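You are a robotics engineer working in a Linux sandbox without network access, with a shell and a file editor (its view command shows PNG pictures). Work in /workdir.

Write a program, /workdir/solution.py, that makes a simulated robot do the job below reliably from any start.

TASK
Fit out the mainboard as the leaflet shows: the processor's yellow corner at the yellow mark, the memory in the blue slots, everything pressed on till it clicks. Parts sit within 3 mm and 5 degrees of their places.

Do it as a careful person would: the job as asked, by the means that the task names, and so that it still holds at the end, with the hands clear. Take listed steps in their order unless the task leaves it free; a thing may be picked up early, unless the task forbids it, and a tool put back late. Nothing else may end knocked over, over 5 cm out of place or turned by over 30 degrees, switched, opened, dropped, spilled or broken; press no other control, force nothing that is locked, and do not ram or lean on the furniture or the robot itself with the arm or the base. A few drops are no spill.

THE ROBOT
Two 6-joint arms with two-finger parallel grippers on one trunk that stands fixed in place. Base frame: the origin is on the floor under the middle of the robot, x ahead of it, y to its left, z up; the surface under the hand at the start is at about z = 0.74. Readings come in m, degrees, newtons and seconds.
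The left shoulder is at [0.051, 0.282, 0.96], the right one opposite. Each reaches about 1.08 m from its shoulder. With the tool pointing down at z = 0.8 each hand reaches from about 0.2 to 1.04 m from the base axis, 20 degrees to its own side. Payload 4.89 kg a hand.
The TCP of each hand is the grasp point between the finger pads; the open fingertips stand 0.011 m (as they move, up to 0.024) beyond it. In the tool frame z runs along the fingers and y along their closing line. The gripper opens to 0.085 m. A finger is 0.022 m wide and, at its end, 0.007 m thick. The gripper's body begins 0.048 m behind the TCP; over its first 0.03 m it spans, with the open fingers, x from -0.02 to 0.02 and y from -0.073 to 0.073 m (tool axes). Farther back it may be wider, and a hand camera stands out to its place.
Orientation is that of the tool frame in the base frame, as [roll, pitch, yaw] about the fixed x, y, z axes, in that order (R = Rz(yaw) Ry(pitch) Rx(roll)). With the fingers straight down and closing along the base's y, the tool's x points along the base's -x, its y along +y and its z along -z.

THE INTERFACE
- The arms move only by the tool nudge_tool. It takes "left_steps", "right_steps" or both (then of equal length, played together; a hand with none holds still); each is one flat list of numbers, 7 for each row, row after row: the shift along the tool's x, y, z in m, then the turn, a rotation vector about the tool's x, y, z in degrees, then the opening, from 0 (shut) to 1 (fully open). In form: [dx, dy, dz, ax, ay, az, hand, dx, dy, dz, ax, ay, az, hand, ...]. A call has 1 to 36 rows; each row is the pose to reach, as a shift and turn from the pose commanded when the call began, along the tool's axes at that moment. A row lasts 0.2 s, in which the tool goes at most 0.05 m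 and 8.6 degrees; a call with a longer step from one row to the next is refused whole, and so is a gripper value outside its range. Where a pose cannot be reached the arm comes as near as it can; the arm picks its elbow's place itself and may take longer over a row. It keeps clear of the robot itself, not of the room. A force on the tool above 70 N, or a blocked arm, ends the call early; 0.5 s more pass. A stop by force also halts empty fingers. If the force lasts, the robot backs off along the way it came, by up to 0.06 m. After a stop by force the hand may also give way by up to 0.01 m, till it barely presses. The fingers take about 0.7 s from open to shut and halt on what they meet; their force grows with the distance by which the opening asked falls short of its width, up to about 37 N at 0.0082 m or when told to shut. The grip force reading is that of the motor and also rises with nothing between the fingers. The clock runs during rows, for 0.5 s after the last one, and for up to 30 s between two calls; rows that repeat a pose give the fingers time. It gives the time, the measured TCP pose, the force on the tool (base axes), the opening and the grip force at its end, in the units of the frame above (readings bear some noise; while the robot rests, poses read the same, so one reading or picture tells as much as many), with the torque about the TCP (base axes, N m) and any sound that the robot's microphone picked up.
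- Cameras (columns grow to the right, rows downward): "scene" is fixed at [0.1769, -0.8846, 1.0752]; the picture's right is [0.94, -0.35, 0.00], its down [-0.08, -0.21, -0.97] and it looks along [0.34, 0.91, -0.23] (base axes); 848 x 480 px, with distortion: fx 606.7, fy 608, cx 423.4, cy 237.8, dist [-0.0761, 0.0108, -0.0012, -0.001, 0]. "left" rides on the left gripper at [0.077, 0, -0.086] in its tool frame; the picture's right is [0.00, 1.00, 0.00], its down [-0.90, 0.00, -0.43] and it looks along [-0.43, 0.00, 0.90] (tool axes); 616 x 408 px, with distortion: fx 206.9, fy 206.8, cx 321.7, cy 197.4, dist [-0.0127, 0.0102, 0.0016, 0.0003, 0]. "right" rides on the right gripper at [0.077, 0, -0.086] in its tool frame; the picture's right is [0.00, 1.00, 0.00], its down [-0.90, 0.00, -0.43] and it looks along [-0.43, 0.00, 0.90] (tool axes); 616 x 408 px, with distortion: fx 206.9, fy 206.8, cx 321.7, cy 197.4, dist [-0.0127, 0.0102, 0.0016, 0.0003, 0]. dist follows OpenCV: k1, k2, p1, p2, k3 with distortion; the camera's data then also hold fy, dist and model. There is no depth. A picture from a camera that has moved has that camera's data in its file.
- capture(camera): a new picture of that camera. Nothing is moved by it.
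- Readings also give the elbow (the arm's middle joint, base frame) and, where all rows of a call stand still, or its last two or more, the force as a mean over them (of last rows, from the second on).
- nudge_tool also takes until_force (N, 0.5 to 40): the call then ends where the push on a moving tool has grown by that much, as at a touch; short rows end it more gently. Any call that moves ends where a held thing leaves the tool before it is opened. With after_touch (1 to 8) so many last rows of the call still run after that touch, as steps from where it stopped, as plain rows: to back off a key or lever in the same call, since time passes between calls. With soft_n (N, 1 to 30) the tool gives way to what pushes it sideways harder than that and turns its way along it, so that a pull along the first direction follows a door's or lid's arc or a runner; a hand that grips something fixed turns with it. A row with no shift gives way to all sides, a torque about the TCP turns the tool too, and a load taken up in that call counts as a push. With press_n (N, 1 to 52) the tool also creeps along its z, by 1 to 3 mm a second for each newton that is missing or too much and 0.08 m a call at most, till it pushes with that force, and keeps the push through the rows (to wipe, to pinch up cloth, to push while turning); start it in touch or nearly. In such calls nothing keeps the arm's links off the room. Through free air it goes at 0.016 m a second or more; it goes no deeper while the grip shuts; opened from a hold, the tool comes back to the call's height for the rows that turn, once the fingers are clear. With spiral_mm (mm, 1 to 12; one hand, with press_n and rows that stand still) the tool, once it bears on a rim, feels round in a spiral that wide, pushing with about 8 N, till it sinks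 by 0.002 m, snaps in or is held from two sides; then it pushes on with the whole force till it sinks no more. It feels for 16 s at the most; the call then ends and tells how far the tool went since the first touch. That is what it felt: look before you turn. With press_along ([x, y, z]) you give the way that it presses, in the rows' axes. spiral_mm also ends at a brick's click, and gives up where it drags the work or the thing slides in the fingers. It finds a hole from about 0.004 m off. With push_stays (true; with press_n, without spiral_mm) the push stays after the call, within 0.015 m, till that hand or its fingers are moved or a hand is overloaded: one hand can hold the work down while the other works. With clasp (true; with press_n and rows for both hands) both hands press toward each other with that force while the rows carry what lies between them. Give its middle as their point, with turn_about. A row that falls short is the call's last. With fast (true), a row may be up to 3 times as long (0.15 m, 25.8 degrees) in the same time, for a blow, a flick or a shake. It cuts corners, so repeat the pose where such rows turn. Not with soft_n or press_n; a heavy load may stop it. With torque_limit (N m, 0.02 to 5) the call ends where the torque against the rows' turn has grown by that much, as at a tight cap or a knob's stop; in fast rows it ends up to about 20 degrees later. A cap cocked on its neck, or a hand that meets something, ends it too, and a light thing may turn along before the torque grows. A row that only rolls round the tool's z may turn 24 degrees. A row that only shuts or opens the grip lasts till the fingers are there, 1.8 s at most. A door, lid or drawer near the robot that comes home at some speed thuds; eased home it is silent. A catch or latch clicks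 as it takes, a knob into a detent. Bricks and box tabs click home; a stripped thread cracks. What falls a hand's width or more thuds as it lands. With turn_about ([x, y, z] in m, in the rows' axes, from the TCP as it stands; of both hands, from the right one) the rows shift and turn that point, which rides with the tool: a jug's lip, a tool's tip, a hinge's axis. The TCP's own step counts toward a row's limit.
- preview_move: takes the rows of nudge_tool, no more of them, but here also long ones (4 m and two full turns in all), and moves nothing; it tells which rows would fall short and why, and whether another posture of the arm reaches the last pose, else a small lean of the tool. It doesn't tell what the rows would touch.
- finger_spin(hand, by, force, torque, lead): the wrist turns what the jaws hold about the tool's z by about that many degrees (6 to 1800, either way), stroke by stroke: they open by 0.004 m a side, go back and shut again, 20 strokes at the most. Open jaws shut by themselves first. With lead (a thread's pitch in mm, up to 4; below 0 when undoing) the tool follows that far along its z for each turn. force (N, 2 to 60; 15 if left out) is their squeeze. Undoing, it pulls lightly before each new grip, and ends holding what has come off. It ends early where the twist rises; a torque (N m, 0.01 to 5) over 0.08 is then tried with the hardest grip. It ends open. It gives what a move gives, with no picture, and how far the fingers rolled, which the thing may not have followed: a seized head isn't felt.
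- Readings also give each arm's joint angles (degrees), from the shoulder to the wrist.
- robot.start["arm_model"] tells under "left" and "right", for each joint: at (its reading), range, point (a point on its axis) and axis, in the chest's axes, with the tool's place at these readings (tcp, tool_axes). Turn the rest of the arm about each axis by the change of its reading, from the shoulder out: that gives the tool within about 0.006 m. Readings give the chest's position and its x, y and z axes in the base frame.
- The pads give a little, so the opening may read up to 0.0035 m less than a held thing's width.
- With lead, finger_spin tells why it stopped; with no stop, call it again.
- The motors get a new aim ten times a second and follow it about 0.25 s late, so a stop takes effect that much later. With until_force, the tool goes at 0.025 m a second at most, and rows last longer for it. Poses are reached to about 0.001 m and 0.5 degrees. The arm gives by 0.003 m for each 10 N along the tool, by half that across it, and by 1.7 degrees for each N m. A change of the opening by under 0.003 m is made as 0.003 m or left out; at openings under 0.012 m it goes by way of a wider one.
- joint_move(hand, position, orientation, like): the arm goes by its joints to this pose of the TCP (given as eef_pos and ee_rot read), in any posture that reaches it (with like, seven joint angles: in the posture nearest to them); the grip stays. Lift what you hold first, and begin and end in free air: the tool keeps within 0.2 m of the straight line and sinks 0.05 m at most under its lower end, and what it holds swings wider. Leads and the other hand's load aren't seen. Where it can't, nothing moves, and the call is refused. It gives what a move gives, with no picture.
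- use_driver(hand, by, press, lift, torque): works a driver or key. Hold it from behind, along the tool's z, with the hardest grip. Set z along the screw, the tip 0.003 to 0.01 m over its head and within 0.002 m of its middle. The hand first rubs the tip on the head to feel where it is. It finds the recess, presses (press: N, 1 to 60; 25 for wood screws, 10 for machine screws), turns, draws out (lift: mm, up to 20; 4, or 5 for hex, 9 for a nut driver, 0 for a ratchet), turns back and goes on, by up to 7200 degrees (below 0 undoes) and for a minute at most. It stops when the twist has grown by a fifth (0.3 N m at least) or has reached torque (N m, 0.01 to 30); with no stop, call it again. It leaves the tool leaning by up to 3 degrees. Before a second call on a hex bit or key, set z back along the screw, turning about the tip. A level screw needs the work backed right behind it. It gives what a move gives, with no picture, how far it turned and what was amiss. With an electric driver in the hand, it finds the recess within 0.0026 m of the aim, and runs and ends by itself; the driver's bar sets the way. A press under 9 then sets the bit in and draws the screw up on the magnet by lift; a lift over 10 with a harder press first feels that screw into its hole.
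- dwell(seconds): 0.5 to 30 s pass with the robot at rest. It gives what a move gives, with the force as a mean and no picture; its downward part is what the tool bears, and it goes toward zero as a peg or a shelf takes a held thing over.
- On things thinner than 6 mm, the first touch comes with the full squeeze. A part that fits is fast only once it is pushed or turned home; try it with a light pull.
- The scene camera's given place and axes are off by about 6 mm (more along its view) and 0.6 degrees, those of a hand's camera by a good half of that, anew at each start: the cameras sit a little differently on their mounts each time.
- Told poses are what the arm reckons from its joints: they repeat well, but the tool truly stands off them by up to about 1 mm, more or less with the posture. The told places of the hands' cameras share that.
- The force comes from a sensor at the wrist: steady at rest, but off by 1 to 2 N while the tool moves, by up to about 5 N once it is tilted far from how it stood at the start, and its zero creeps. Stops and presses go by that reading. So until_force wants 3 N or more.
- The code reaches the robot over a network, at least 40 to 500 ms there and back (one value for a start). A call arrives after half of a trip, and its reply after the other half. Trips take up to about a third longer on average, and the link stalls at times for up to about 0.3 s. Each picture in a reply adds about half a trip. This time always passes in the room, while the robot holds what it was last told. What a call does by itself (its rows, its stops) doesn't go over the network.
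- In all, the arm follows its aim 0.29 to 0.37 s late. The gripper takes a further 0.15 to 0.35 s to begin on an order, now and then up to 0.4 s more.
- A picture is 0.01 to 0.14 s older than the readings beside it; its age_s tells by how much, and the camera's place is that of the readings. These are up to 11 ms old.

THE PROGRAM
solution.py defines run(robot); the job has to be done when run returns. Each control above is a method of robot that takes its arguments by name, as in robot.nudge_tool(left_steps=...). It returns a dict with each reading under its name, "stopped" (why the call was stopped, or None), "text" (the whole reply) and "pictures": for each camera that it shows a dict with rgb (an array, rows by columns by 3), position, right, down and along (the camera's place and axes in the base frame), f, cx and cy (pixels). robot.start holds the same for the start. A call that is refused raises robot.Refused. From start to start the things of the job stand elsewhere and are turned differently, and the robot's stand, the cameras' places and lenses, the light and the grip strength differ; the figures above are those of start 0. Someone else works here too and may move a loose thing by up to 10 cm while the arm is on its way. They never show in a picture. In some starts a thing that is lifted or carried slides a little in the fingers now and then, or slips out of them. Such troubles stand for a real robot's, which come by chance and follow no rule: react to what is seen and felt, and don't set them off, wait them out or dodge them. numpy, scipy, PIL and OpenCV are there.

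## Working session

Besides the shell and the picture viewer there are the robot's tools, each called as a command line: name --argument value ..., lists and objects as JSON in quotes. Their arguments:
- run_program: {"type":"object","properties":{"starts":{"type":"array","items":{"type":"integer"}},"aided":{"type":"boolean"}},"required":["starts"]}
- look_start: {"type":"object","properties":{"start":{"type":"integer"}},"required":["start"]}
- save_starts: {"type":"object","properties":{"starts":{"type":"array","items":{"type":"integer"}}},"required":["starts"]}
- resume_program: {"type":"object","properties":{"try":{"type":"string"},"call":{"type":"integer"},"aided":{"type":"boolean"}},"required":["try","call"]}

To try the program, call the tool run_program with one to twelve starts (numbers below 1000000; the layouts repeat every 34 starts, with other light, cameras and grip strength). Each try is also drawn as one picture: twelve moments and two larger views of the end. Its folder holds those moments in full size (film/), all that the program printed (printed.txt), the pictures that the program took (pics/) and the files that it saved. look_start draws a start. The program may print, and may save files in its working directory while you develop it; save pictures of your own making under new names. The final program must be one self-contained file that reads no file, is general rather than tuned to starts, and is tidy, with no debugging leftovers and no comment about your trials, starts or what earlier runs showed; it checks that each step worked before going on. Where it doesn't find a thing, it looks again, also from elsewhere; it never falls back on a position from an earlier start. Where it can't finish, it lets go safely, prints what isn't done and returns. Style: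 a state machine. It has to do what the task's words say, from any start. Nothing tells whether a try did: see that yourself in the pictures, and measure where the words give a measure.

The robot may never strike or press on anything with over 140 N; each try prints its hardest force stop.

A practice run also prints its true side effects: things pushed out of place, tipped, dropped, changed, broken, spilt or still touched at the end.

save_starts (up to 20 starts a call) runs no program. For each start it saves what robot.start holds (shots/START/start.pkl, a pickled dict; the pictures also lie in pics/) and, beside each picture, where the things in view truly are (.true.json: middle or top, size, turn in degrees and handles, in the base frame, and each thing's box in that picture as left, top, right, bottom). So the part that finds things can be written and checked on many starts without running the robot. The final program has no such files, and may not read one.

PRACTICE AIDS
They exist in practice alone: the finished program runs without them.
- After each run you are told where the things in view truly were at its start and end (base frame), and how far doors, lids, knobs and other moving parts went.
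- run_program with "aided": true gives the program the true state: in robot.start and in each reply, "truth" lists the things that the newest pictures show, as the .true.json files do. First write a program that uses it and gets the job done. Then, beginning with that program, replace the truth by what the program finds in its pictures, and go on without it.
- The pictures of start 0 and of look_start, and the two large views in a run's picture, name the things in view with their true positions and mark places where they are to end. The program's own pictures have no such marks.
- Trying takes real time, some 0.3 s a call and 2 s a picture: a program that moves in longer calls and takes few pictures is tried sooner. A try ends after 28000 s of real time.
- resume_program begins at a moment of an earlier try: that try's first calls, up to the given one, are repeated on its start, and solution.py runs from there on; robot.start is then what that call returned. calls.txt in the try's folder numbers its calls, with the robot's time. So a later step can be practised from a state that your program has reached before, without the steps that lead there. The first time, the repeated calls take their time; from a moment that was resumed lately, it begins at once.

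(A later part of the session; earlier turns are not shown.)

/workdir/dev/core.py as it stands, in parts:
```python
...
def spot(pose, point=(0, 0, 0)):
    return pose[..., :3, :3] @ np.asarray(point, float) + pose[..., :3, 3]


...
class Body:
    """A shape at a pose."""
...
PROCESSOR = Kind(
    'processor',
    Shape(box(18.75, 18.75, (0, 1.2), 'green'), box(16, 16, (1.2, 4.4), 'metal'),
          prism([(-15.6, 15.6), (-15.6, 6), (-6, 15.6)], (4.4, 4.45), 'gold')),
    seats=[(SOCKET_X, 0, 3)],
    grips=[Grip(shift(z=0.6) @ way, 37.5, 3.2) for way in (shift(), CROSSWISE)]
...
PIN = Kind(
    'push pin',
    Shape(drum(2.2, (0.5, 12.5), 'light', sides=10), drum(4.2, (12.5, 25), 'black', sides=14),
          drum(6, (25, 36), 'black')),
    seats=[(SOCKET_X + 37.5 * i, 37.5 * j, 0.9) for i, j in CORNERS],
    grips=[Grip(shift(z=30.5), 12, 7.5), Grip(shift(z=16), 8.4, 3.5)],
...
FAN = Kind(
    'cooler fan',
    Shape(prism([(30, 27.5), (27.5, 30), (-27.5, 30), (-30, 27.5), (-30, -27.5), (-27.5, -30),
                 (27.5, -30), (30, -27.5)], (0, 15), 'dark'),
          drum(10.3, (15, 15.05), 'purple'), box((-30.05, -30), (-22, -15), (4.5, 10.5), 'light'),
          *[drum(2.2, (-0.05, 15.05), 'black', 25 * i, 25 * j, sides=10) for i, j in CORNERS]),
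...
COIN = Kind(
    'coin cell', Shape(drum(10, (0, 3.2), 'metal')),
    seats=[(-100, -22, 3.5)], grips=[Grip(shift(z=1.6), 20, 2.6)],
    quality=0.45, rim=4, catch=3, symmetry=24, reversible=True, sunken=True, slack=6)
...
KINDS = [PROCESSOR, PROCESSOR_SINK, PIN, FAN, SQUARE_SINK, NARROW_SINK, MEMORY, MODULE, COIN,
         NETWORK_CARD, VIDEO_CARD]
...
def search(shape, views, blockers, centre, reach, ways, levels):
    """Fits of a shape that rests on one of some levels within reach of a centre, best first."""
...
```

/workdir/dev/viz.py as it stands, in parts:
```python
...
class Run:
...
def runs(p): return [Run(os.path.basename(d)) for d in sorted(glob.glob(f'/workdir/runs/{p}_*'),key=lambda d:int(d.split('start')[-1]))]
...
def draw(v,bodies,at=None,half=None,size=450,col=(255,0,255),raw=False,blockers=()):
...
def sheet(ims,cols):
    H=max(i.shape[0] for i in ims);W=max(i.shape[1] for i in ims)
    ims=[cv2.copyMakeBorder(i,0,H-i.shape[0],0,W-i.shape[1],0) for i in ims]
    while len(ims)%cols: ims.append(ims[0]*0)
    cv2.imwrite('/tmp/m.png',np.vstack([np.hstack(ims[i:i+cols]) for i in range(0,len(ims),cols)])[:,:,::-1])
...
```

View /tmp/m.png

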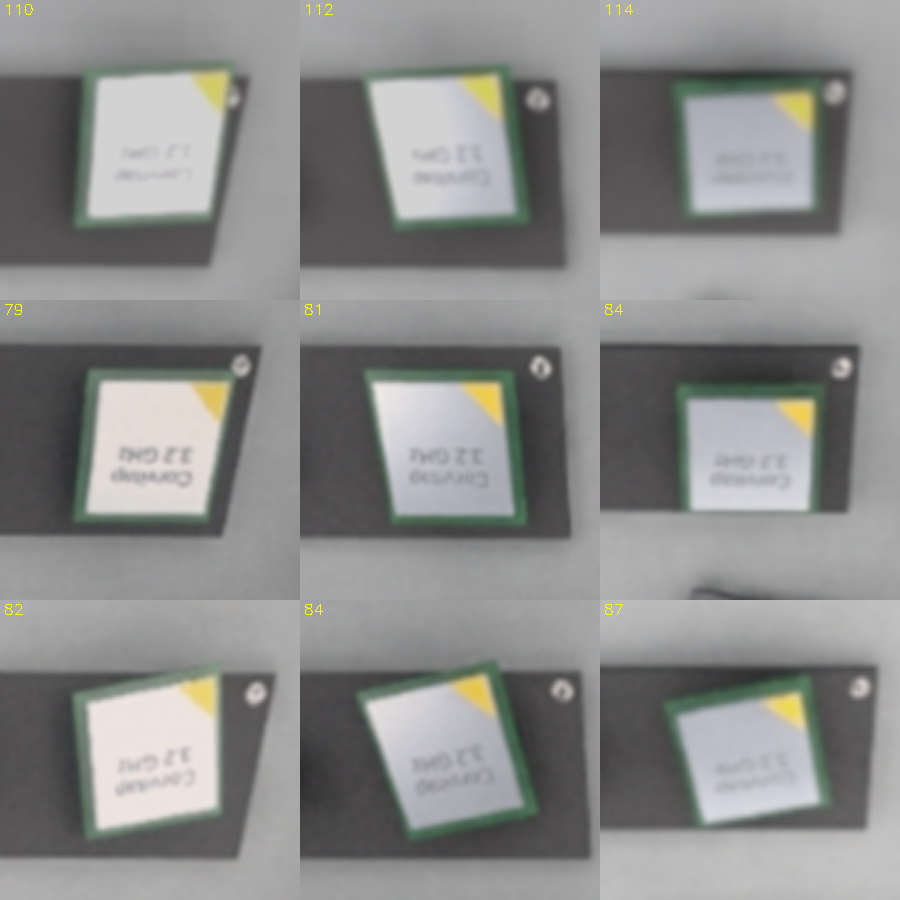

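```bash
cd /workdir/dev; cat > q.py <<'EOF'
import sys,re,glob,collections
Q=collections.defaultdict(lambda:collections.defaultdict(list))
for f in sorted(sum([glob.glob(f'/workdir/runs/{p}_*/trace.txt') for p in sys.argv[1:]],[])):
    st=None;qs=[];bad=False
    for l in open(f):
        m=re.match(r'\s*\d+\s+\d+ == (\w+) ?(.*)',l)
        if m:
            if st and qs and not bad: Q[kind][st].append(max(qs[-2:]))
            st,kind=m.groups();qs=[];bad=False
        m=re.search(r'refine .* q([\d.]+) moved|inhand .* q ([\d.]+)',l)
        if m: qs.append(float(m.group(1) or m.group(2)))
        if '!!' in l: bad=True
for k,d in Q.items():
    print('%-20s'%k,' | '.join('%s n%d %s ~%.2f'%(s[:4],len(q),' '.join('%.2f'%x for x in sorted(q)[:3]),sorted(q)[len(q)//2]) for s,q in d.items()))
EOF
python3 q.py 013; ./py <<'EOF'
def blur_of(rgb):
    g=np.asarray(rgb,np.float32).mean(2)
    def mag(s):
        b=cv2.GaussianBlur(g,(0,0),s) if s else g
        return np.hypot(cv2.Sobel(b,-1,1,0),cv2.Sobel(b,-1,0,1))
    a,b=mag(0),mag(1.2)
    e=(cv2.Canny(g.astype(np.uint8),60,120)>0)
    r=np.median(a[e]/b[e]);
    n=np.median(np.abs(cv2.Laplacian(g,-1)))/0.6745/np.sqrt(20)
    return 1.2/np.sqrt(r*r-1),n
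for R in runs('013')+runs('010'):
    o=[]
    for side in('left','right'):
        I=[i for i in R.ids if R.e[i][1]['side']==side][:12]
        if not I: continue
        b=np.array([blur_of(pic(R.e[i][0])['rgb']) for i in I]);o.append('%.2f+-%.2f n%.1f'%(np.median(b[:,0]),b[:,0].std(),np.median(b[:,1])))
    print(R.name,o,end='; ')
EOF
```

```text
processor            loca n10 0.44 0.47 0.51 ~0.55 | pick n6 0.43 0.47 0.49 ~0.51 | meas n5 0.31 0.43 0.44 ~0.44 | push n4 0.41 0.43 0.43 ~0.43
processor heat sink  loca n6 0.46 0.54 0.55 ~0.55 | pick n6 0.41 0.54 0.56 ~0.56 | meas n7 0.35 0.35 0.36 ~0.38 | push n6 0.43 0.47 0.49 ~0.50
push pin             loca n24 0.60 0.61 0.62 ~0.70 | pick n24 0.38 0.40 0.42 ~0.59 | meas n24 0.29 0.30 0.31 ~0.34
cooler fan           loca n7 0.45 0.53 0.56 ~0.59 | pick n7 0.50 0.50 0.60 ~0.66 | meas n7 0.41 0.43 0.44 ~0.44
square heat sink     loca n7 0.26 0.29 0.34 ~0.36 | pick n7 0.25 0.33 0.35 ~0.37 | meas n7 0.35 0.37 0.38 ~0.42
narrow heat sink     loca n12 0.38 0.38 0.41 ~0.48 | pick n12 0.48 0.51 0.59 ~0.60 | meas n12 0.36 0.37 0.40 ~0.48
memory stick         loca n45 0.30 0.31 0.31 ~0.43 | pick n27 0.16 0.23 0.24 ~0.38 | meas n91 0.23 0.25 0.26 ~0.31 | hand n2 0.15 0.29 ~0.29
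security module      loca n17 0.33 0.35 0.36 ~0.50 | pick n6 0.29 0.30 0.33 ~0.52 | meas n6 0.30 0.32 0.32 ~0.33
coin cell            loca n24 0.23 0.23 0.23 ~0.85 | pick n6 0.72 0.74 0.76 ~0.80 | meas n7 0.33 0.33 0.33 ~0.34
network card         loca n6 0.35 0.39 0.45 ~0.45 | pick n6 0.27 0.35 0.38 ~0.41 | meas n7 0.38 0.38 0.41 ~0.41
video card           loca n6 0.48 0.55 0.56 ~0.57 | pick n6 0.35 0.38 0.40 ~0.41 | meas n7 0.35 0.42 0.45 ~0.46
2 ['0.84+-0.03 n1.0', 'nan+-nan n1.1']; 3 ['0.66+-0.03 n1.1', '1.11+-0.07 n0.8']; 7 ['1.01+-0.04 n0.9', 'nan+-nan n0.9']; 8 ['nan+-nan n1.0', 'nan+-nan n1.4']; 10 ['nan+-nan n1.9', 'nan+-nan n1.3']; 24 ['0.76+-0.02 n1.7', '0.67+-0.02 n0.9']; 0 ['nan+-nan n1.8', 'nan+-nan n1.3']; 1 ['nan+-nan n1.4', '0.84+-0.04 n0.7']; 4 ['0.84+-0.03 n0.8', '0.74+-0.03 n0.8']; 11 ['0.77+-0.03 n1.8', '0.83+-0.00 n0.9']; 13 ['0.80+-0.04 n1.5', 'nan+-nan n2.0']; 14 ['nan+-nan n1.9', '0.82+-0.04 n0.9']; 17 ['nan+-nan n1.8', '0.72+-0.00 n1.0']; 18 ['0.80+-0.03 n2.0', 'nan+-nan n0.8']; 19 ['nan+-nan n0.8', '1.05+-0.06 n0.9']; 20 ['0.72+-0.03 n1.2', '0.78+-0.04 n0.7']; 27 ['nan+-nan n1.4', 'nan+-nan n0.7']; 32 ['nan+-nan n1.5', '0.74+-0.03 n1.2']; /workdir/dev/_tmp.py:9: RuntimeWarning: invalid value encountered in divide
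  r=np.median(a[e]/b[e]);
```

```bash
cd /workdir/runs; cat > /workdir/dev/tr <<'EOF'
#!/bin/bash
# tr run_start 'pattern' nlines [occurrence]
awk -v p="$2" -v N="$3" -v K="${4:-1}" '$0~p{k++; if(k==K)f=1} f&&!/register/{print; if(++n>=N)exit}' /workdir/runs/$1/trace.txt | sed -E 's/^ *([0-9]+) +[0-9]+ +/\1 /; s/ clicks/ c/; s/end cpu [0-9.]+/end/; s/truth-mine/T/; s/  +/ /g' | cut -c1-135
EOF
chmod +x /workdir/dev/tr; ../dev/tr 013_start24 '== locate security' 14; echo; ../dev/tr 013_start24 '== pick security' 8 3; for s in 24 8 7; do echo "-- $s"; ../dev/tr 013_start$s '== pick coin' 17; done
```

```text
1082 == locate security module
1090 refine [-145.7 186.0 -17.0 y0.4 t1.0] q0.47 moved 0.9 1.1
1090 refine [-146.0 186.1 -16.7 y0.3 t0.1] q0.48 moved 0.7 0.4
1090 end [-146.0 186.1 -16.7 y0.3 t0.1] T [ 0.9 -0. -0.2] yaw 0.0 tilt 0.0
1090 == pick security module
1090 plan_route l(w18.0 o25 y-0 t0 c0.8+0.0)=>l(w18.0 o24 y-0 t0 c0.0+0.0)
1093 refine [-146.1 186.3 -16.7 y0.3 t0.1] q0.47 moved 0.3 0.0
1097 feel l 45 5N -> False [-146.1 186.8 21.3 y0.1 t0.3] F[ 0.2 0.2 -0.1] w24.7 c 1
1098 grip l 0.0 -> 17.9 F[ 0.5 -2.8 0. ]
1099 feel l 30 18N -> True [-146.2 186.0 21.9 y0.1 t0.3] F[-0.6 0.1 -0.2] w17.9 c 1
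1099 !! Setback('it does not come free') ['[-146.2 186.0 21.9 y0.1 t0.3]', '[-188.6 -541.4 241.0 y0.5 t0.2]']
1099 end [-146.2 186.4 -16.4 y0.3 t0.1] T [ 1.1 -0.4 -0.5] yaw 0.0 tilt 1.0
1099 == recover security module
1100 grip l 22.9 -> 22.8 F[-0.1 -0.1 0.1]

1125 == pick security module
1125 plan_route l(w18.0 o40 y0 t15 c0.6+2.2)=>l(w18.0 o24 y-0 t15 c0.5+2.2)
1128 refine [-145.7 186.3 -19.4 y0.5 t0.0] q0.29 moved 0.2 0.0
1132 feel l 45 5N -> False [-151.0 186.8 21.1 y0.4 t14.8] F[0.3 0.6 1. ] w40.3 c 1
1133 grip l 0.0 -> 17.9 F[0.6 0.1 1.3]
1134 feel l 30 18N -> False [-150.8 186.7 51.3 y0.4 t15.2] F[ 1. 0.3 -0.1] w17.9 c 1
1134 end [-145.5 186.2 10.7 y0.5 t0.1] T [0.3 0.9 3.3] yaw 0.0 tilt 1.0
1134 == measure security module
-- 24
1157 == pick coin cell
1157 plan_route r(w20.0 o42 y-2 t0 c0.0+0.0)=>r(w20.0 o26 y-0 t0 c1.1+0.0)
1159 refine [-148.4 -269.5 -5.7 y-1.2 t0.0] q0.72 moved 0.1 0.0
1163 feel r 45 5N -> False [-148.3 -269.6 17.1 y-1.2 t0.1] F[0.4 0.1 0.2] w42.2 c 7
1164 grip r 0.0 -> 20.1 F[0.6 0. 0.2]
1165 feel r 30 18N -> False [-148.2 -269.6 47.5 y-1.2 t0.1] F[ 0.4 0.3 -0.3] w20.1 c 7
1165 end [-148.4 -269.5 24.7 y-1.2 t0.0] T [ 0.8 -0.4 -0.3] yaw 0.0 tilt 2.0
1165 == measure coin cell
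1171 plan_route NONE
1173 feel r 115 5N -> True [-74.7 -278.0 4.0 y0.5 t0.2] F[0.5 1.1 0.6] w20.1 c 7
1174 grip r 34.1 -> 34.6 F[0.3 0.7 0.3]
1175 feel r 45 20N -> False [-75.4 -278.1 48.8 y0.5 t0.2] F[ 0.7 0.7 -0.9] w34.6 c 7
1175 !! Setback('it does not sit well in the fingers') ['[-194.0 418.4 240.7 y0.4 t0.2]', '[-75.4 -278.1 48.8 y0.5 t0.2]']
1175 end [-75.5 -277.9 -18.0 y0.5 t10.1] T [ 0.7 -0.6 -1.6] yaw 2.0 tilt 0.0
1175 == recover coin cell
1176 grip r 34.6 -> 34.6 F[ 0.4 0.4 -0.4]
1177 feel r 45 20N -> False [-74.9 -278.3 93.8 y0.5 t0.2] F[ 0.5 -0.2 -1.1] w34.6 c 7
-- 8
1125 == pick coin cell
1125 plan_route r(w20.0 o42 y-34 t0 c0.1+0.0)=>r(w20.0 o26 y-0 t0 c0.8+0.0)
1127 refine [-149.7 -267.0 -5.5 y-33.6 t0.0] q0.85 moved 0.2 0.0
1131 feel r 45 5N -> False [-149.9 -267.0 17.6 y-33.5 t0.4] F[1. 0.4 0.1] w42.5 c 8
1132 grip r 0.0 -> 19.5 F[1. 0.3 0. ]
1133 feel r 30 18N -> False [-150.0 -267.0 47.6 y-33.5 t0.4] F[ 1. 0.4 -0.3] w19.5 c 8
1133 end [-149.8 -267.0 24.5 y-33.6 t0.0] T [-0.4 0.7 -1.4] yaw 4.0 tilt 1.0
1133 == measure coin cell
1139 plan_route r(w19.5 o26 y0 t9 c0.2+0.0)=>r(w19.5 o26 y0 t9 c0.2+0.0)
1139 end [-60.3 7.5 91.6 y54.9 t9.5] T [-4.2 -6.5 9.5] yaw 93.0 tilt 2.0
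1139 inhand change [ 8. -0.1 -11.3 0.1 -9.1 0. ] q 0.42
1139 == insert coin cell
1146 feel r 18 5N -> False [-102.8 -22.5 31.4 y0.4 t9.4] F[ 0.6 -0.2 -0.6] w19.5 c 8
1146 !! Setback('it does not meet its seat') ['[-144.6 470.2 239.2 y0.3 t0.1]', '[-102.8 -22.5 31.4 y0.4 t9.4]']
1146 end [-99.9 -22.4 -3.9 y0.3 t0.1] T [-5.7 0.1 11. ] yaw 38.0 tilt 9.0
1146 == recover coin cell
1147 feel r 25 18N -> False [-102.8 -22.8 57.0 y0.4 t9.4] F[ 0.2 0.5 -1.6] w19.5 c 8
-- 7
967 == pick coin cell
967 plan_route r(w20.0 o42 y-0 t0 c0.0+0.0)=>r(w20.0 o26 y0 t0 c1.1+0.0)
969 refine [-149.2 -269.3 -5.6 y-0.5 t0.0] q0.76 moved 0.2 0.0
973 feel r 45 5N -> False [-148.9 -268.8 17.5 y-0.2 t0.3] F[-0.2 0.1 0. ] w42.4 c 6
974 grip r 0.0 -> 20.0 F[-0.2 0. -0.2]
975 feel r 30 18N -> False [-149.0 -268.9 47.7 y-0.2 t0.3] F[ 0.4 0.3 -1.1] w20.0 c 6
975 end [-149.3 -269.4 24.6 y-0.5 t0.0] T [-0.6 -0.1 -1.5] yaw 0.0 tilt 2.0
975 == measure coin cell
981 plan_route r(w20.0 o26 y0 t0 c0.3+0.0)=>r(w20.0 o26 y0 t0 c0.3+0.0)
981 end [-62.5 2.4 97.9 y54.6 t0.3] T [-2.3 -4. 3.2] yaw 55.0 tilt 2.0
981 inhand change [ 3.8 0.2 -4.5 0. 0.6 -0. ] q 0.46
981 == insert coin cell
988 feel r 18 5N -> True [-104.5 -20.9 28.8 y0.6 t0.4] F[-0.4 0.3 0.5] w20.0 c 6
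989 grip r 26.0 -> 26.4 F[-0.1 -0.1 -0.3]
990 feel r 45 20N -> False [-104.8 -21.2 73.5 y0.6 t0.9] F[ 0.4 0.1 -0.8] w26.4 c 6
990 end [-100.0 -22.0 3.5 y0.0 t0.0] T [-3.8 0.5 -0.5] yaw 1.0 tilt 10.0
990 == push_home coin cell
```

```bash
cd /workdir/dev; cat >> viz.py <<'EOF'
def pairs(R,kind=None):
    """measure pairs: (views, kind, believed pose)"""
    I=[i for i in R.ids if R.e[i][1]['tag']=='measure']
    for a,b in zip(I,I[1:]):
        la,lb=R.e[a][1],R.e[b][1]
        if lb['n']!=la['n']+1: continue
        k,p=[(KINDS[k],p) for k,p,h,s in la['parts'] if h][0]
        if kind in(None,k): yield [R[a],R[b]],k,p
EOF
./py <<'EOF'
ims=[]
for s,K in ((24,COIN),(8,COIN),(7,COIN),(10,PROCESSOR),(2,FAN),(8,PIN)):
    R=Run('013_start%d'%s)
    vs,k,p=next(pairs(R,K))
    for v in vs: ims.append(draw(v,[Body(k.shape,p)] if s==7 else [],spot(p,k.shape.middle),max(30,k.shape.radius*1.3),300))
sheet(ims,4)
EOF
```

```text
(no output)
```

View /tmp/m.png

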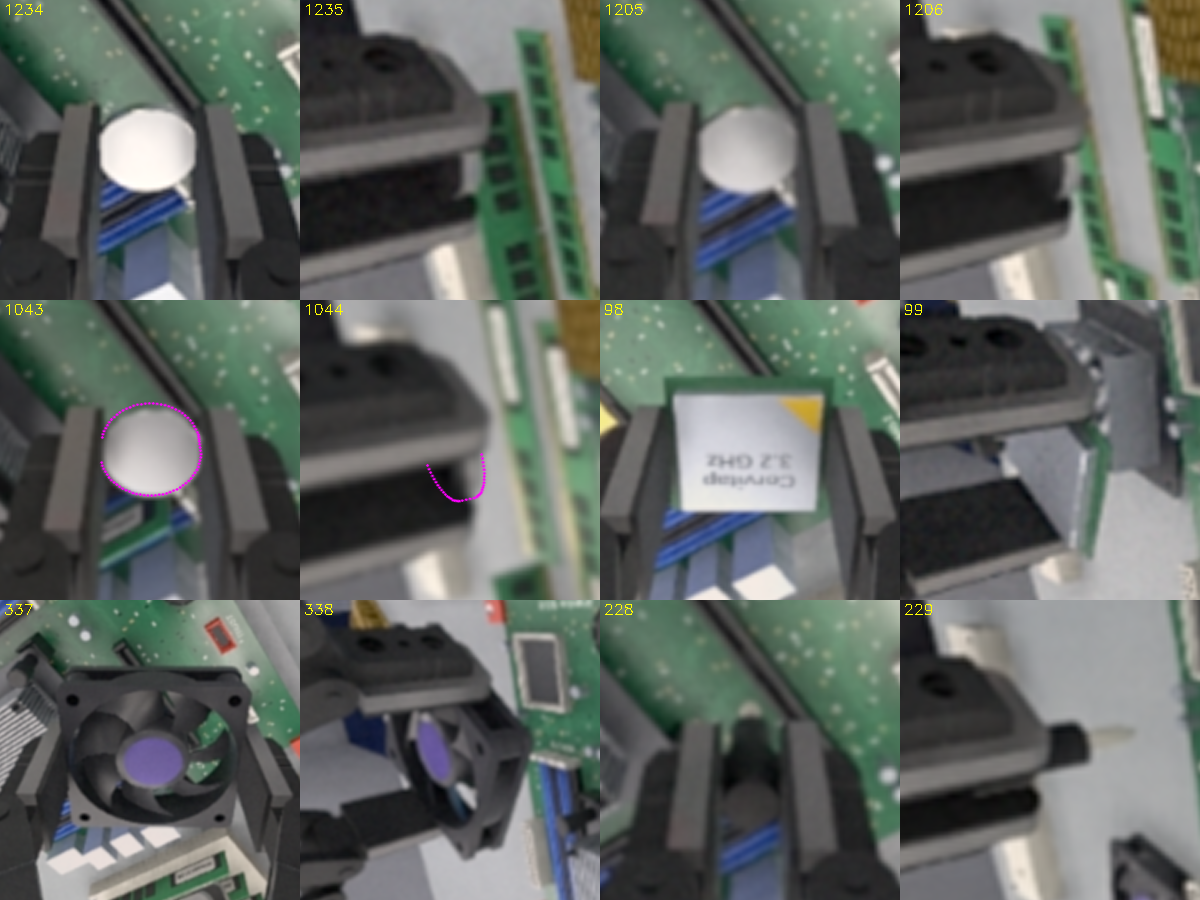

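```bash
cd /workdir/runs; for s in 3 2; do echo "-- $s"; ../dev/tr 013_start$s '== pick coin' 10 | tail -7; done; ../dev/tr 013_start2 '== pick coin' 7 2; echo; ../dev/tr 013_start10 '== pick processor' 7 2; echo;  ../dev/tr 013_start2 '== pick network' 26; head -3 013_start2/calls.txt | cut -c1-300; grep -n "left the tool" 013_start*/calls.txt | cut -c1-60
```

```text
-- 3
1427 feel r 45 5N -> False [-150.6 -268.5 18.1 y2.1 t0.3] F[-1. 1.4 0. ] w41.8 c 6
1428 grip r 0.0 -> 20.1 F[-0.4 1.1 -0.2]
1429 feel r 30 18N -> False [-150.7 -268.5 48.5 y2.1 t0.4] F[-0.1 1.7 -0.9] w20.1 c 6
1429 end [-150.8 -268.5 25.4 y2.1 t0.0] T [ 0.5 -0.5 -1.7] yaw 0.0 tilt 1.0
1429 == measure coin cell
1431 !! Setback('it slipped out of the fingers') ['[-192.7 419.7 239.7 y-0.1 t0.4]', '[-81.0 -51.2 126.3 y44.8 t0.2]']
1431 end [-80.9 -51.3 103.2 y44.8 t0.5] T [-314.2 49.2 -805.5] yaw 63.0 tilt 95.0
-- 2
1079 feel r 45 5N -> False [-153.5 -270.9 18.3 y-4.6 t0.2] F[ 0.1 0.2 -0.9] w42.4 c 7
1080 grip r 0.0 -> 19.5 F[ 0.2 0.3 -0.6]
1081 feel r 30 18N -> False [-153.5 -270.9 48.2 y-4.6 t0.2] F[ 0.8 0.1 -0.7] w19.5 c 7
1081 end [-153.6 -271.5 24.6 y-4.3 t0.0] T [-0.4 0.3 -1.1] yaw 2.0 tilt 4.0
1081 == measure coin cell
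1083 !! Setback('it slipped out of the fingers') ['[-196.9 469.4 239.8 y0.6 t0.1]', '[-117.7 -158.2 127.0 y20.5 t0.1]']
1083 end [-117.4 -158.8 103.4 y20.8 t0.1] T [ -1.9 -99.4 -121.9] yaw 55.0 tilt 16.0
1097 == pick coin cell
1097 plan_route r(w20.0 o42 y-1 t26 c2.4+1.6)=>r(w20.0 o26 y-0 t0 c0.3+1.6)
1099 refine [-119.7 -258.4 -16.0 y-0.5 t26.1] q0.73 moved 0.1 0.0
1103 feel r 45 5N -> False [-112.8 -258.1 7.5 y-0.9 t25.7] F[-0.5 1.2 -1.5] w41.6 c 7
1104 grip r 0.0 -> 0.0 F[-0.1 -0.1 0.1]
1104 !! Setback('the fingers closed to 0.0 mm instead of 20 mm') ['[-196.9 469.4 239.8 y0.6 t0.1]', '[-112.6 -258.0 8.2 y-0.9 t25.7]']
1104 end [-119.7 -258.4 -16.0 y-0.5 t26.1] T [-4. 0.3 -1.3] yaw 52.0 tilt 25.0

100 == pick processor
100 plan_route r(w32.0 o54 y0 t0 c0.0+3.0)=>r(w32.0 o40 y0 t0 c0.1+3.0)
102 refine [57.2 -247.5 -19.8 y0.3 t0.1] q0.54 moved 0.1 0.0
106 feel r 45 5N -> False [57.5 -248.1 5.4 y-0.1 t0.0] F[ 0.1 -0.2 0.1] w54.3 c 0
107 grip r 0.0 -> 0.0 F[-0.4 -0.7 5.4]
107 !! Setback('the fingers closed to 0.0 mm instead of 32 mm') ['[-143.4 469.4 240.7 y0.2 t0.2]', '[57.7 -248.1 7.5 y-0.1 t0.1]']
107 end [57.2 -247.5 -19.8 y0.3 t0.1] T [ 0.3 -0.1 -0.6] yaw 0.0 tilt 0.0

1151 == pick network card
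1151 plan_route l(w1.6 o24 y90 t0 c0.7+0.0)=>l(w1.6 o13 y90 t0 c0.7+0.0)
1153 refine [-141.7 258.4 -16.0 y-0.3 t0.2] q0.35 moved 0.1 0.0
1157 feel l 45 5N -> False [-141.5 265.0 45.2 y89.6 t0.4] F[0.1 0.6 0. ] w23.7 c 2
1158 grip l 0.0 -> 1.6 F[-1.5 0.4 -0.1]
1159 feel l 30 18N -> False [-141.4 264.8 74.7 y89.6 t0.4] F[-0.6 0.1 -0.2] w1.6 c 2
1159 end [-140.9 258.2 13.6 y-0.3 t0.3] T [ -0.5 -0.7 -14.5] yaw -1.0 tilt 1.0
1159 == measure network card
1165 plan_route l(w1.6 o13 y90 t1 c0.7+0.0)=>l(w1.6 o13 y90 t1 c0.7+0.0)
1165 end [-81.0 3.6 50.2 y-124.8 t0.5] T [-1.9 0.9 -1.1] yaw 235.0 tilt 0.0
1165 inhand change [ 1.5 0.2 -13.8 0.6 0.5 -0.1] q 0.38
1165 == insert network card
1173 feel l 22 9N -> True [-91.6 71.4 86.5 y89.7 t0.8] F[-0.4 0.4 0.9] w1.6 c 2
1174 !! Setback('it stands 8.6 mm above its seat') ['[-91.8 71.0 94.5 y89.7 t0.8]', '[-192.5 -490.7 240.9 y0.2 t0.1]']
1174 end [-91.1 65.7 19.6 y-0.2 t0.3] T [ 0.3 -2.2 -1.4] yaw -1.0 tilt 1.0
1174 == recover network card
1175 feel l 25 18N -> False [-91.9 71.1 119.5 y89.7 t0.8] F[-0.5 0.9 0. ] w1.6 c 2
1175 end [-91.2 65.8 44.6 y-0.2 t0.3] T [ 0.4 -1.3 -1.4] yaw -1.0 tilt 1.0
1175 == measure network card
1181 plan_route l(w1.6 o13 y90 t0 c0.7+0.0)=>l(w1.6 o13 y90 t0 c0.7+0.0)
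1181 end [-82.4 4.8 64.5 y-124.8 t0.5] T [-1.2 0.7 -1.4] yaw 235.0 tilt 0.0
1181 inhand change [-0.5 0.1 -0.1 -0.2 -0.1 -0. ] q 0.38
1181 == insert network card
1188 feel l 22 9N -> True [-90.7 71.4 86.5 y90.0 t0.1] F[-0.2 0.7 1.5] w1.6 c 2
1193 feel l 22 9N -> True [-93.0 72.7 79.0 y90.0 t0.4] F[-3.8 1.7 0.6] w1.6 c 3
1194 feel l 21 28N -> True [-93.0 72.7 78.9 y90.0 t0.4] F[-3.8 2.4 2.9] w1.6 c 3
1 1.2 s nudge_tool
2 2.8 s nudge_tool
3 4.9 s nudge_tool
```

```bash
cd /workdir/dev; cat > ev.py <<'EOF'
import sys,re,glob
# slides (true z change while held) and setbacks per start
for f in sorted(sum([glob.glob(f'/workdir/runs/{p}*/trace.txt') for p in sys.argv[1:]],[])):
    out=[];last=None
    for l in open(f):
        m=re.match(r'\s*(\d+)\s+\d+ == (\w+) ?(.*)',l)
        if m: n,st,kind=m.groups()
        m=re.search(r'truth-mine \[(.*?)\]',l)
        if m:
            z=float(m.group(1).split()[2])
            if st in('pick','measure') and last is not None and abs(z-last)>1.8 and abs(z-last)<30: out.append('%s:%s.%s dz%.0f'%(n,kind[:4],st[:4],z-last))
            last=z
        m=re.search(r'inhand change \[(.*?)\]',l)
        if m:
            v=list(map(float,m.group(1).split()))
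            if max(map(abs,v[:3]))>1.8 or max(map(abs,v[3:]))>3: out.append('%s:%s(%.0f,%.0f,%.0fdeg)'%(n,kind[:4],v[0],v[2],v[4]))
        if 'slipped' in l: out.append('%s:%s.%s SLIP'%(n,kind[:4],st[:4]))
    print(f.split('/')[3],'; '.join(out))
EOF
python3 ev.py 013; grep -B4 -A1 "slipped" ../runs/013_start2/trace.txt | grep -v register | head -14 | cut -c1-140
```

```text
013_start10 76:proc.meas dz-3; 232:push(0,-0,-4deg); 264:push(0,-0,-4deg); 295:push(0,-0,-4deg); 997:memo.meas dz-14; 1143:coin.meas dz6; 1143:coin(5,-6,2deg)
013_start2 128:proc.meas dz3; 128:proc(0,-3,-0deg); 166:push(0,1,-4deg); 197:push(-0,-0,-3deg); 228:push(0,0,-4deg); 259:push(0,0,-4deg); 497:memo.meas SLIP; 560:memo.meas SLIP; 584:memo.meas dz-2; 942:memo.inse SLIP; 1050:secu.meas dz-4; 1050:secu(-0,4,-1deg); 1081:coin.meas SLIP; 1151:netw.pick dz-14; 1159:netw.meas dz13; 1159:netw(2,-14,0deg)
013_start24 243:push(-0,-2,2deg); 1134:secu.meas dz-4; 1134:secu(-0,4,1deg)
013_start3 546:push(0,0,-4deg); 607:squa(0,3,6deg); 775:memo(0,-4,0deg); 781:memo.inse SLIP; 1005:memo.meas dz3; 1005:memo(-0,-4,0deg); 1151:memo.inse SLIP; 1195:memo.meas dz-13; 1271:memo.inse SLIP; 1397:secu.meas dz-2; 1397:secu(-1,2,-2deg); 1429:coin.meas SLIP
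013_start7 150:push(0,-0,-4deg); 180:push(1,0,-4deg); 210:push(0,0,-5deg); 240:push(0,0,-4deg); 324:narr.pick dz-30; 857:memo.meas dz-15; 975:coin.meas dz5; 975:coin(4,-4,1deg)
013_start8 249:push(-0,-1,-4deg); 311:cool(0,-0,-1deg); 983:memo.meas dz-15; 1102:secu.meas dz-2; 1133:coin.meas dz11; 1133:coin(8,-11,-9deg); 1147:coin(-0,-0,6deg); 1189:coin.meas dz-4; 1189:coin(-3,3,-7deg)
 496    977 == recover memory stick
 497    979    feel l 25 18N -> False [42.5 -72.9 88.8 y0.3 t0.1] F[-0.6 -0.7 -0.4] w3.6 clicks 1
 497    979    end cpu 0.0 [42.6 -72.6 41.3 y0.0 t0.3] truth-mine [-1.3  0.1 -1.8] yaw 0.0 tilt 0.0
 497    979 == measure memory stick
 498    980 !! Setback('it slipped out of the fingers')  ['[42.1 -72.9 137.0 y0.3 t0.0]', '[-193.5 -490.2 239.7 y0.1 t0.2]']
 498    980    end cpu 0.0 [42.3 -72.7 89.5 y0.0 t0.2] truth-mine [ -0.9   0.1 -83. ] yaw 0.0 tilt 2.0
--
 559   1100    grip l 0.0 -> 3.6 F[-0.6 -0.6 -0.3]
 560   1103    feel l 30 18N -> False [58.5 237.1 61.5 y-0.2 t0.1] F[-0.3 -0.6 -0.8] w3.6 clicks 1
 560   1103    end cpu 0.1 [58.9 237.0 13.0 y-0.2 t0.3] truth-mine [-1.6  0.4 -0.5] yaw 0.0 tilt 1.0
 560   1103 == measure memory stick
 562   1108 !! Setback('it slipped out of the fingers')  ['[-48.7 33.2 139.1 y-30.2 t0.1]', '[-192.5 -489.6 241.6 y0.2 t0.1]']
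 562   1108    end cpu 0.0 [-48.4 33.2 90.6 y-30.2 t0.1] truth-mine [ 27.4  53.  -92.1] yaw -90.0 tilt 90.0
--
```

```bash
cd /workdir/runs; ../dev/tr 013_start2 'slipped' 17 | tail -13;  ../dev/tr 013_start3 'slipped' 14 | tail -10; for s in 2 3 7 8 10 24; do grep -B4 "cannot get" 013_start$s/trace.txt | grep "end cpu" | awk -v s=$s '{k=int($6 $7); if(1)print s,$0}' | sed -E 's/  +/ /g; s/end cpu [0-9.]+//' | awk '{k=int(substr($4,2)/8) int($5/8)} k!=p{print} {p=k}' | cut -c1-130; done
```

```text
500 feel l 45 20N -> False [41.5 -72.7 181.7 y0.3 t0.1] F[-1. -0.7 -0.2] w6.0 c 1
500 end [42.3 -72.7 -15.9 y-0.1 t0.1] T [-0.9 0.1 22.4] yaw 0.0 tilt 2.0
500 == locate memory stick
507 refine [46.8 -78.3 -12.6 y-0.6 t12.4] q0.09 moved 4.9 12.4
507 refine [42.7 -74.3 -15.9 y1.1 t0.1] q0.07 moved 1.6 1.2
507 refine [46.7 -76.1 -15.9 y-0.1 t0.0] q0.07 moved 2.2 0.5
507 search [9.1 -60.9 -1.2 y0.4 t14.8] q0.12
513 search [47.4 -62.3 -2.9 y-0.0 t19.7] q0.18
520 search nothing
546 search [-41.9 -10.1 4.8 y104.0 t12.2] q0.05
546 !! Setback('it is not in sight') ['[-132.7 319.8 184.3 y-0.2 t0.3]', '[-192.5 -489.6 241.6 y0.2 t0.1]']
546 end [42.3 -72.7 -15.9 y-0.1 t0.1] T [-0.9 0.1 22.4] yaw 0.0 tilt 2.0
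546 SKIP
792 feel l 45 20N -> False [41.8 -72.7 117.0 y-0.2 t0.8] F[-1.2 0.3 -0.9] w5.9 c 2
792 end [41.9 -71.5 -16.0 y-0.1 t0.1] T [-0. 0.4 17.6] yaw 0.0 tilt 15.0
792 == locate memory stick
799 refine [36.1 -64.8 -5.2 y0.1 t12.0] q0.15 moved 12.5 12.0
799 refine [45.8 -67.1 -16.2 y-0.0 t0.0] q0.08 moved 5.8 0.1
799 refine [40.8 -67.0 -16.2 y-0.4 t0.0] q0.07 moved 5.2 0.5
799 search [42.2 -67.5 3.3 y-0.0 t13.3] q0.23
805 refine [41.7 -67.2 3.7 y0.0 t13.5] q0.24 moved 0.6 0.3
811 search [46.7 -58.1 3.5 y0.8 t33.0] q0.14
818 search nothing
2 957 1828  [41.6 76.8 5.0 y0.1 t51.2] truth-mine [-0.7 -0.5 -0.7] yaw 0.0 tilt 54.0
3 1167 2234  [41.4 78.1 6.8 y3.5 t65.1] truth-mine [ 0.6 -0.1 -1. ] yaw 3.0 tilt 68.0
3 1296 2463  [42.0 96.5 7.7 y0.9 t74.6] truth-mine [-0. 0.4 -0.5] yaw 2.0 tilt 74.0
3 1345 2538  [-4.2 -234.3 -19.4 y0.0 t89.3] truth-mine [ 1. -0.4 0.4] yaw 18.0 tilt 90.0
3 1453 2730  [-97.3 67.1 12.5 y108.8 t90.1] truth-mine [-373.2 -48.1 -725.2] yaw 249.0 tilt 0.0
3 1467 2764  [-93.6 65.8 9.7 y-86.0 t93.6] truth-mine [-373.7 -46.8 -722.4] yaw 249.0 tilt 0.0
3 1495 2834  [-96.4 67.1 8.7 y90.5 t86.6] truth-mine [-374.1 -48.2 -721.5] yaw 249.0 tilt 0.0
7 882 1751  [-3.2 -185.0 -18.3 y-0.4 t92.3] truth-mine [ 0.3 -1.2 -0.4] yaw 0.0 tilt 90.0
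7 896 1774  [-16.9 -231.1 -19.0 y-0.3 t90.7] truth-mine [ 0. -1.1 -0.2] yaw 0.0 tilt 90.0
7 910 1797  [-2.9 -184.8 -18.6 y-0.1 t92.4] truth-mine [ 0.1 -1.4 -0.2] yaw 0.0 tilt 90.0
7 1007 1984  [-103.1 -20.8 3.8 y-0.7 t0.0] truth-mine [ 0.4 -0.7 -0.8] yaw 1.0 tilt 8.0
8 1008 2245  [117.1 -251.1 -14.4 y0.3 t91.9] truth-mine [-0.2 0.5 -1.5] yaw 19.0 tilt 90.0
10 1060 1893  [70.5 -187.0 -17.2 y-1.7 t90.5] truth-mine [0.1 1.1 1.3] yaw -90.0 tilt 90.0
10 1186 2113  [-27.9 77.4 3.5 y85.5 t85.1] truth-mine [-100.4 -98.8 -6.7] yaw 2.0 tilt 42.0
24 1183 2051  [-75.6 -278.1 -19.0 y-1.6 t13.2] truth-mine [ 0.7 -0.6 -0.5] yaw 2.0 tilt 0.0
```

```bash
cd /workdir/runs; grep -c "== hand_over" 013_start*/trace.txt | tr '\n' ' '; grep -v register 013_start10/trace.txt | grep -B13 -A26 -m1 "== hand_over" | sed -E 's/^ *([0-9]+) +[0-9]+ +/\1 /; s/ clicks/ c/; s/end cpu [0-9.]+/end/; s/truth-mine/T/; s/  +/ /g' | cut -c1-150
```

```text
013_start10/trace.txt:0 013_start2/trace.txt:1 013_start24/trace.txt:0 013_start3/trace.txt:1 013_start7/trace.txt:0 013_start8/trace.txt:0 
```

```bash
cd /workdir/runs; cat > ../dev/sh <<'EOF'
#!/bin/bash
sed -E 's/^ *([0-9]+) +[0-9]+ +/\1 /; s/ clicks/ c/; s/end cpu [0-9.]+/end/; s/truth-mine/T/; s/  +/ /g; s/ F\[[^]]*\]//' | cut -c1-150
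EOF
chmod +x ../dev/sh; for s in 2 3; do grep -v register 013_start$s/trace.txt | grep -B11 -A14 -m1 "== hand_over" | ../dev/sh; echo; done;  grep -v register 013_start10/trace.txt | grep -B12 -A1 -m1 "stopped in row 8" | ../dev/sh
```

```text
576 == pick memory stick
576 plan_route l(w31.2 o53 y-5 t5 c0.1+3.0)->l(w31.2 o43 y-0 t45 c4.2+3.0) taker r(w1.3 o13 y-0 t45 c4.2+0.0)
578 refine [-19.4 100.6 14.7 y-10.3 t91.6] q0.59 moved 0.2 0.0
582 feel l 45 5N -> False [-48.4 86.8 36.9 y-4.8 t5.8] w53.3 c 1
583 grip l 0.0 -> 31.2
584 feel l 30 18N -> False [-48.6 86.9 66.7 y-4.8 t5.8] w31.2 c 1
584 end [-19.7 100.7 44.4 y-10.3 t91.6] T [-0. 0.1 0.2] yaw -72.0 tilt 88.0
584 == measure memory stick
590 plan_route -->l(w31.2 o43 y-0 t45 c4.1+0.0) taker r(w1.3 o13 y1 t45 c4.1+0.0)
590 end [-52.2 9.5 107.0 y-53.9 t89.1] T [ 0.2 0.4 -2.1] yaw -47.0 tilt 86.0
590 inhand change [-0.6 0.2 1.5 -0.6 -0.5 0.2] q 0.23
590 == hand_over memory stick
595 refine [-59.9 10.8 127.8 y0.9 t44.8] q0.15 moved 0.8 0.0
599 feel r 45 5N -> False [-59.8 -21.9 161.5 y1.2 t44.7] w12.5 c 7
600 grip r 0.0 -> 3.9
601 grip l 43.2 -> 43.2
602 feel l 90 20N -> False [-89.0 76.1 217.1 y0.2 t44.4] w43.2 c 1
603 end [-59.9 10.8 127.8 y0.9 t44.8] T [0. 0.3 0.2] yaw 2.0 tilt 44.0
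603 == measure memory stick
608 plan_route r(w3.6 o7 y-0 t0 c0.0+0.0)=>r(w3.6 o7 y-0 t0 c0.0+0.0)
608 end [-64.6 0.4 91.6 y35.3 t0.4] T [-1.2 0.7 -1.1] yaw 35.0 tilt 0.0
608 inhand change [ 1.1 -0.1 1.5 -0.5 -0.1 0.1] q 0.31
608 == insert memory stick
615 feel r 25 9N -> True [40.9 -90.5 53.5 y0.1 t0.1] w3.6 c 7
620 feel r 25 9N -> True [40.6 -90.7 53.4 y0.1 t0.2] w3.6 c 7
625 feel r 25 9N -> True [40.6 -90.2 53.4 y-0.4 t0.6] w3.6 c 7

1238 == pick memory stick
1238 plan_route r(w31.2 o53 y-2 t2 c0.0+4.2)->r(w31.2 o43 y-120 t45 c5.9+4.2) taker l(w1.3 o13 y-120 t45 c5.4+0.0)
1240 refine [115.7 -199.7 -16.1 y-4.4 t91.4] q0.37 moved 0.4 0.0
1244 feel r 45 5N -> False [86.9 -215.5 5.6 y-2.5 t2.4] w53.3 c 6
1245 grip r 0.0 -> 31.3
1246 feel r 30 18N -> False [86.3 -215.7 35.9 y-2.6 t2.4] w31.3 c 6
1246 end [115.1 -199.9 14.0 y-4.5 t91.4] T [ 1.4 -0.7 -0.3] yaw -57.0 tilt 89.0
1246 == measure memory stick
1252 plan_route -->r(w30.7 o43 y-120 t45 c5.8+0.0) taker l(w1.3 o13 y-120 t45 c5.3+0.0)
1252 end [-77.0 8.9 105.2 y55.0 t89.3] T [ 0.2 0. -1. ] yaw 56.0 tilt 87.0
1252 inhand change [ 0.1 -0.9 0.5 -0.8 -0.1 0.1] q 0.36
1252 == hand_over memory stick
1258 refine [-49.7 -5.9 129.1 y-119.6 t44.7] q0.29 moved 0.2 0.0
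1262 feel l 45 5N -> False [-79.2 11.3 163.1 y-119.9 t44.5] w14.9 c 2
1263 grip l 0.0 -> 3.7
1264 grip r 42.7 -> 42.5
1265 feel r 90 20N -> False [22.2 -13.6 218.8 y-120.0 t44.5] w42.5 c 6
1266 end [-49.7 -5.9 129.1 y-119.6 t44.7] T [-0.8 -0.7 -0.9] yaw 240.0 tilt 44.0
1266 == measure memory stick
1271 plan_route l(w3.7 o7 y-0 t1 c1.8+0.0)=>l(w3.7 o7 y-0 t1 c1.8+0.0)
1271 end [-64.9 -0.4 90.3 y-34.7 t0.8] T [-0.2 -0.4 -1.7] yaw -35.0 tilt 1.0
1271 inhand change [ 0.1 -0.2 0.6 0.2 0.4 0.1] q 0.26
1271 == insert memory stick
1278 feel l 25 9N -> True [41.3 89.8 59.4 y-0.2 t0.8] w3.7 c 2
1281 !! Setback('it slipped out of the fingers') ['[42.3 90.1 68.3 y-0.2 t0.7]', '[-191.4 -541.0 239.6 y0.1 t0.2]']
1281 end [42.7 90.4 20.8 y0.0 t0.0] T [ -0.6 -8.5 -25.2] yaw 2.0 tilt 74.0

1016 refine [114.9 -231.8 -16.1 y-1.3 t0.0] q0.02 moved 0.5 1.6
1016 search [113.8 -246.5 -15.8 y174.0 t90.0] q0.43
1022 refine [113.6 -246.5 -15.7 y174.1 t88.2] q0.43 moved 0.6 1.9
1022 end [113.6 -246.5 -15.7 y-5.9 t88.2] T [ 0.7 -0.6 0.1] yaw 27.0 tilt 87.0
1022 == pick memory stick
1022 plan_route r(w31.2 o44 y-8 t3 c1.4+3.4)->r(w31.2 o43 y0 t45 c4.2+3.4) taker l(w1.3 o13 y0 t45 c4.2+0.0)
1024 refine [113.7 -246.5 -15.7 y-5.9 t88.2] q0.49 moved 0.1 0.0
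1028 feel r 45 5N -> False [90.0 -227.8 6.4 y-8.2 t3.2] w44.9 c 7
1029 grip r 0.0 -> 31.2
1030 feel r 30 18N -> False [90.6 -228.3 36.4 y-8.1 t3.0] w31.2 c 7
1030 end [113.9 -246.9 13.3 y-5.8 t88.3] T [ 0.4 -0.2 0. ] yaw 26.0 tilt 87.0
1030 == measure memory stick
1033 !! Setback('stopped in row 8 (right hand): the held thing left the tool; the commanded pose is now the measured one') ['[-71.9 258.3 161.7 y-0.1 
1033 end [-51.6 -8.6 105.0 y54.8 t90.0] T [-16.6 26.3 -96.1] yaw 243.0 tilt 97.0
```

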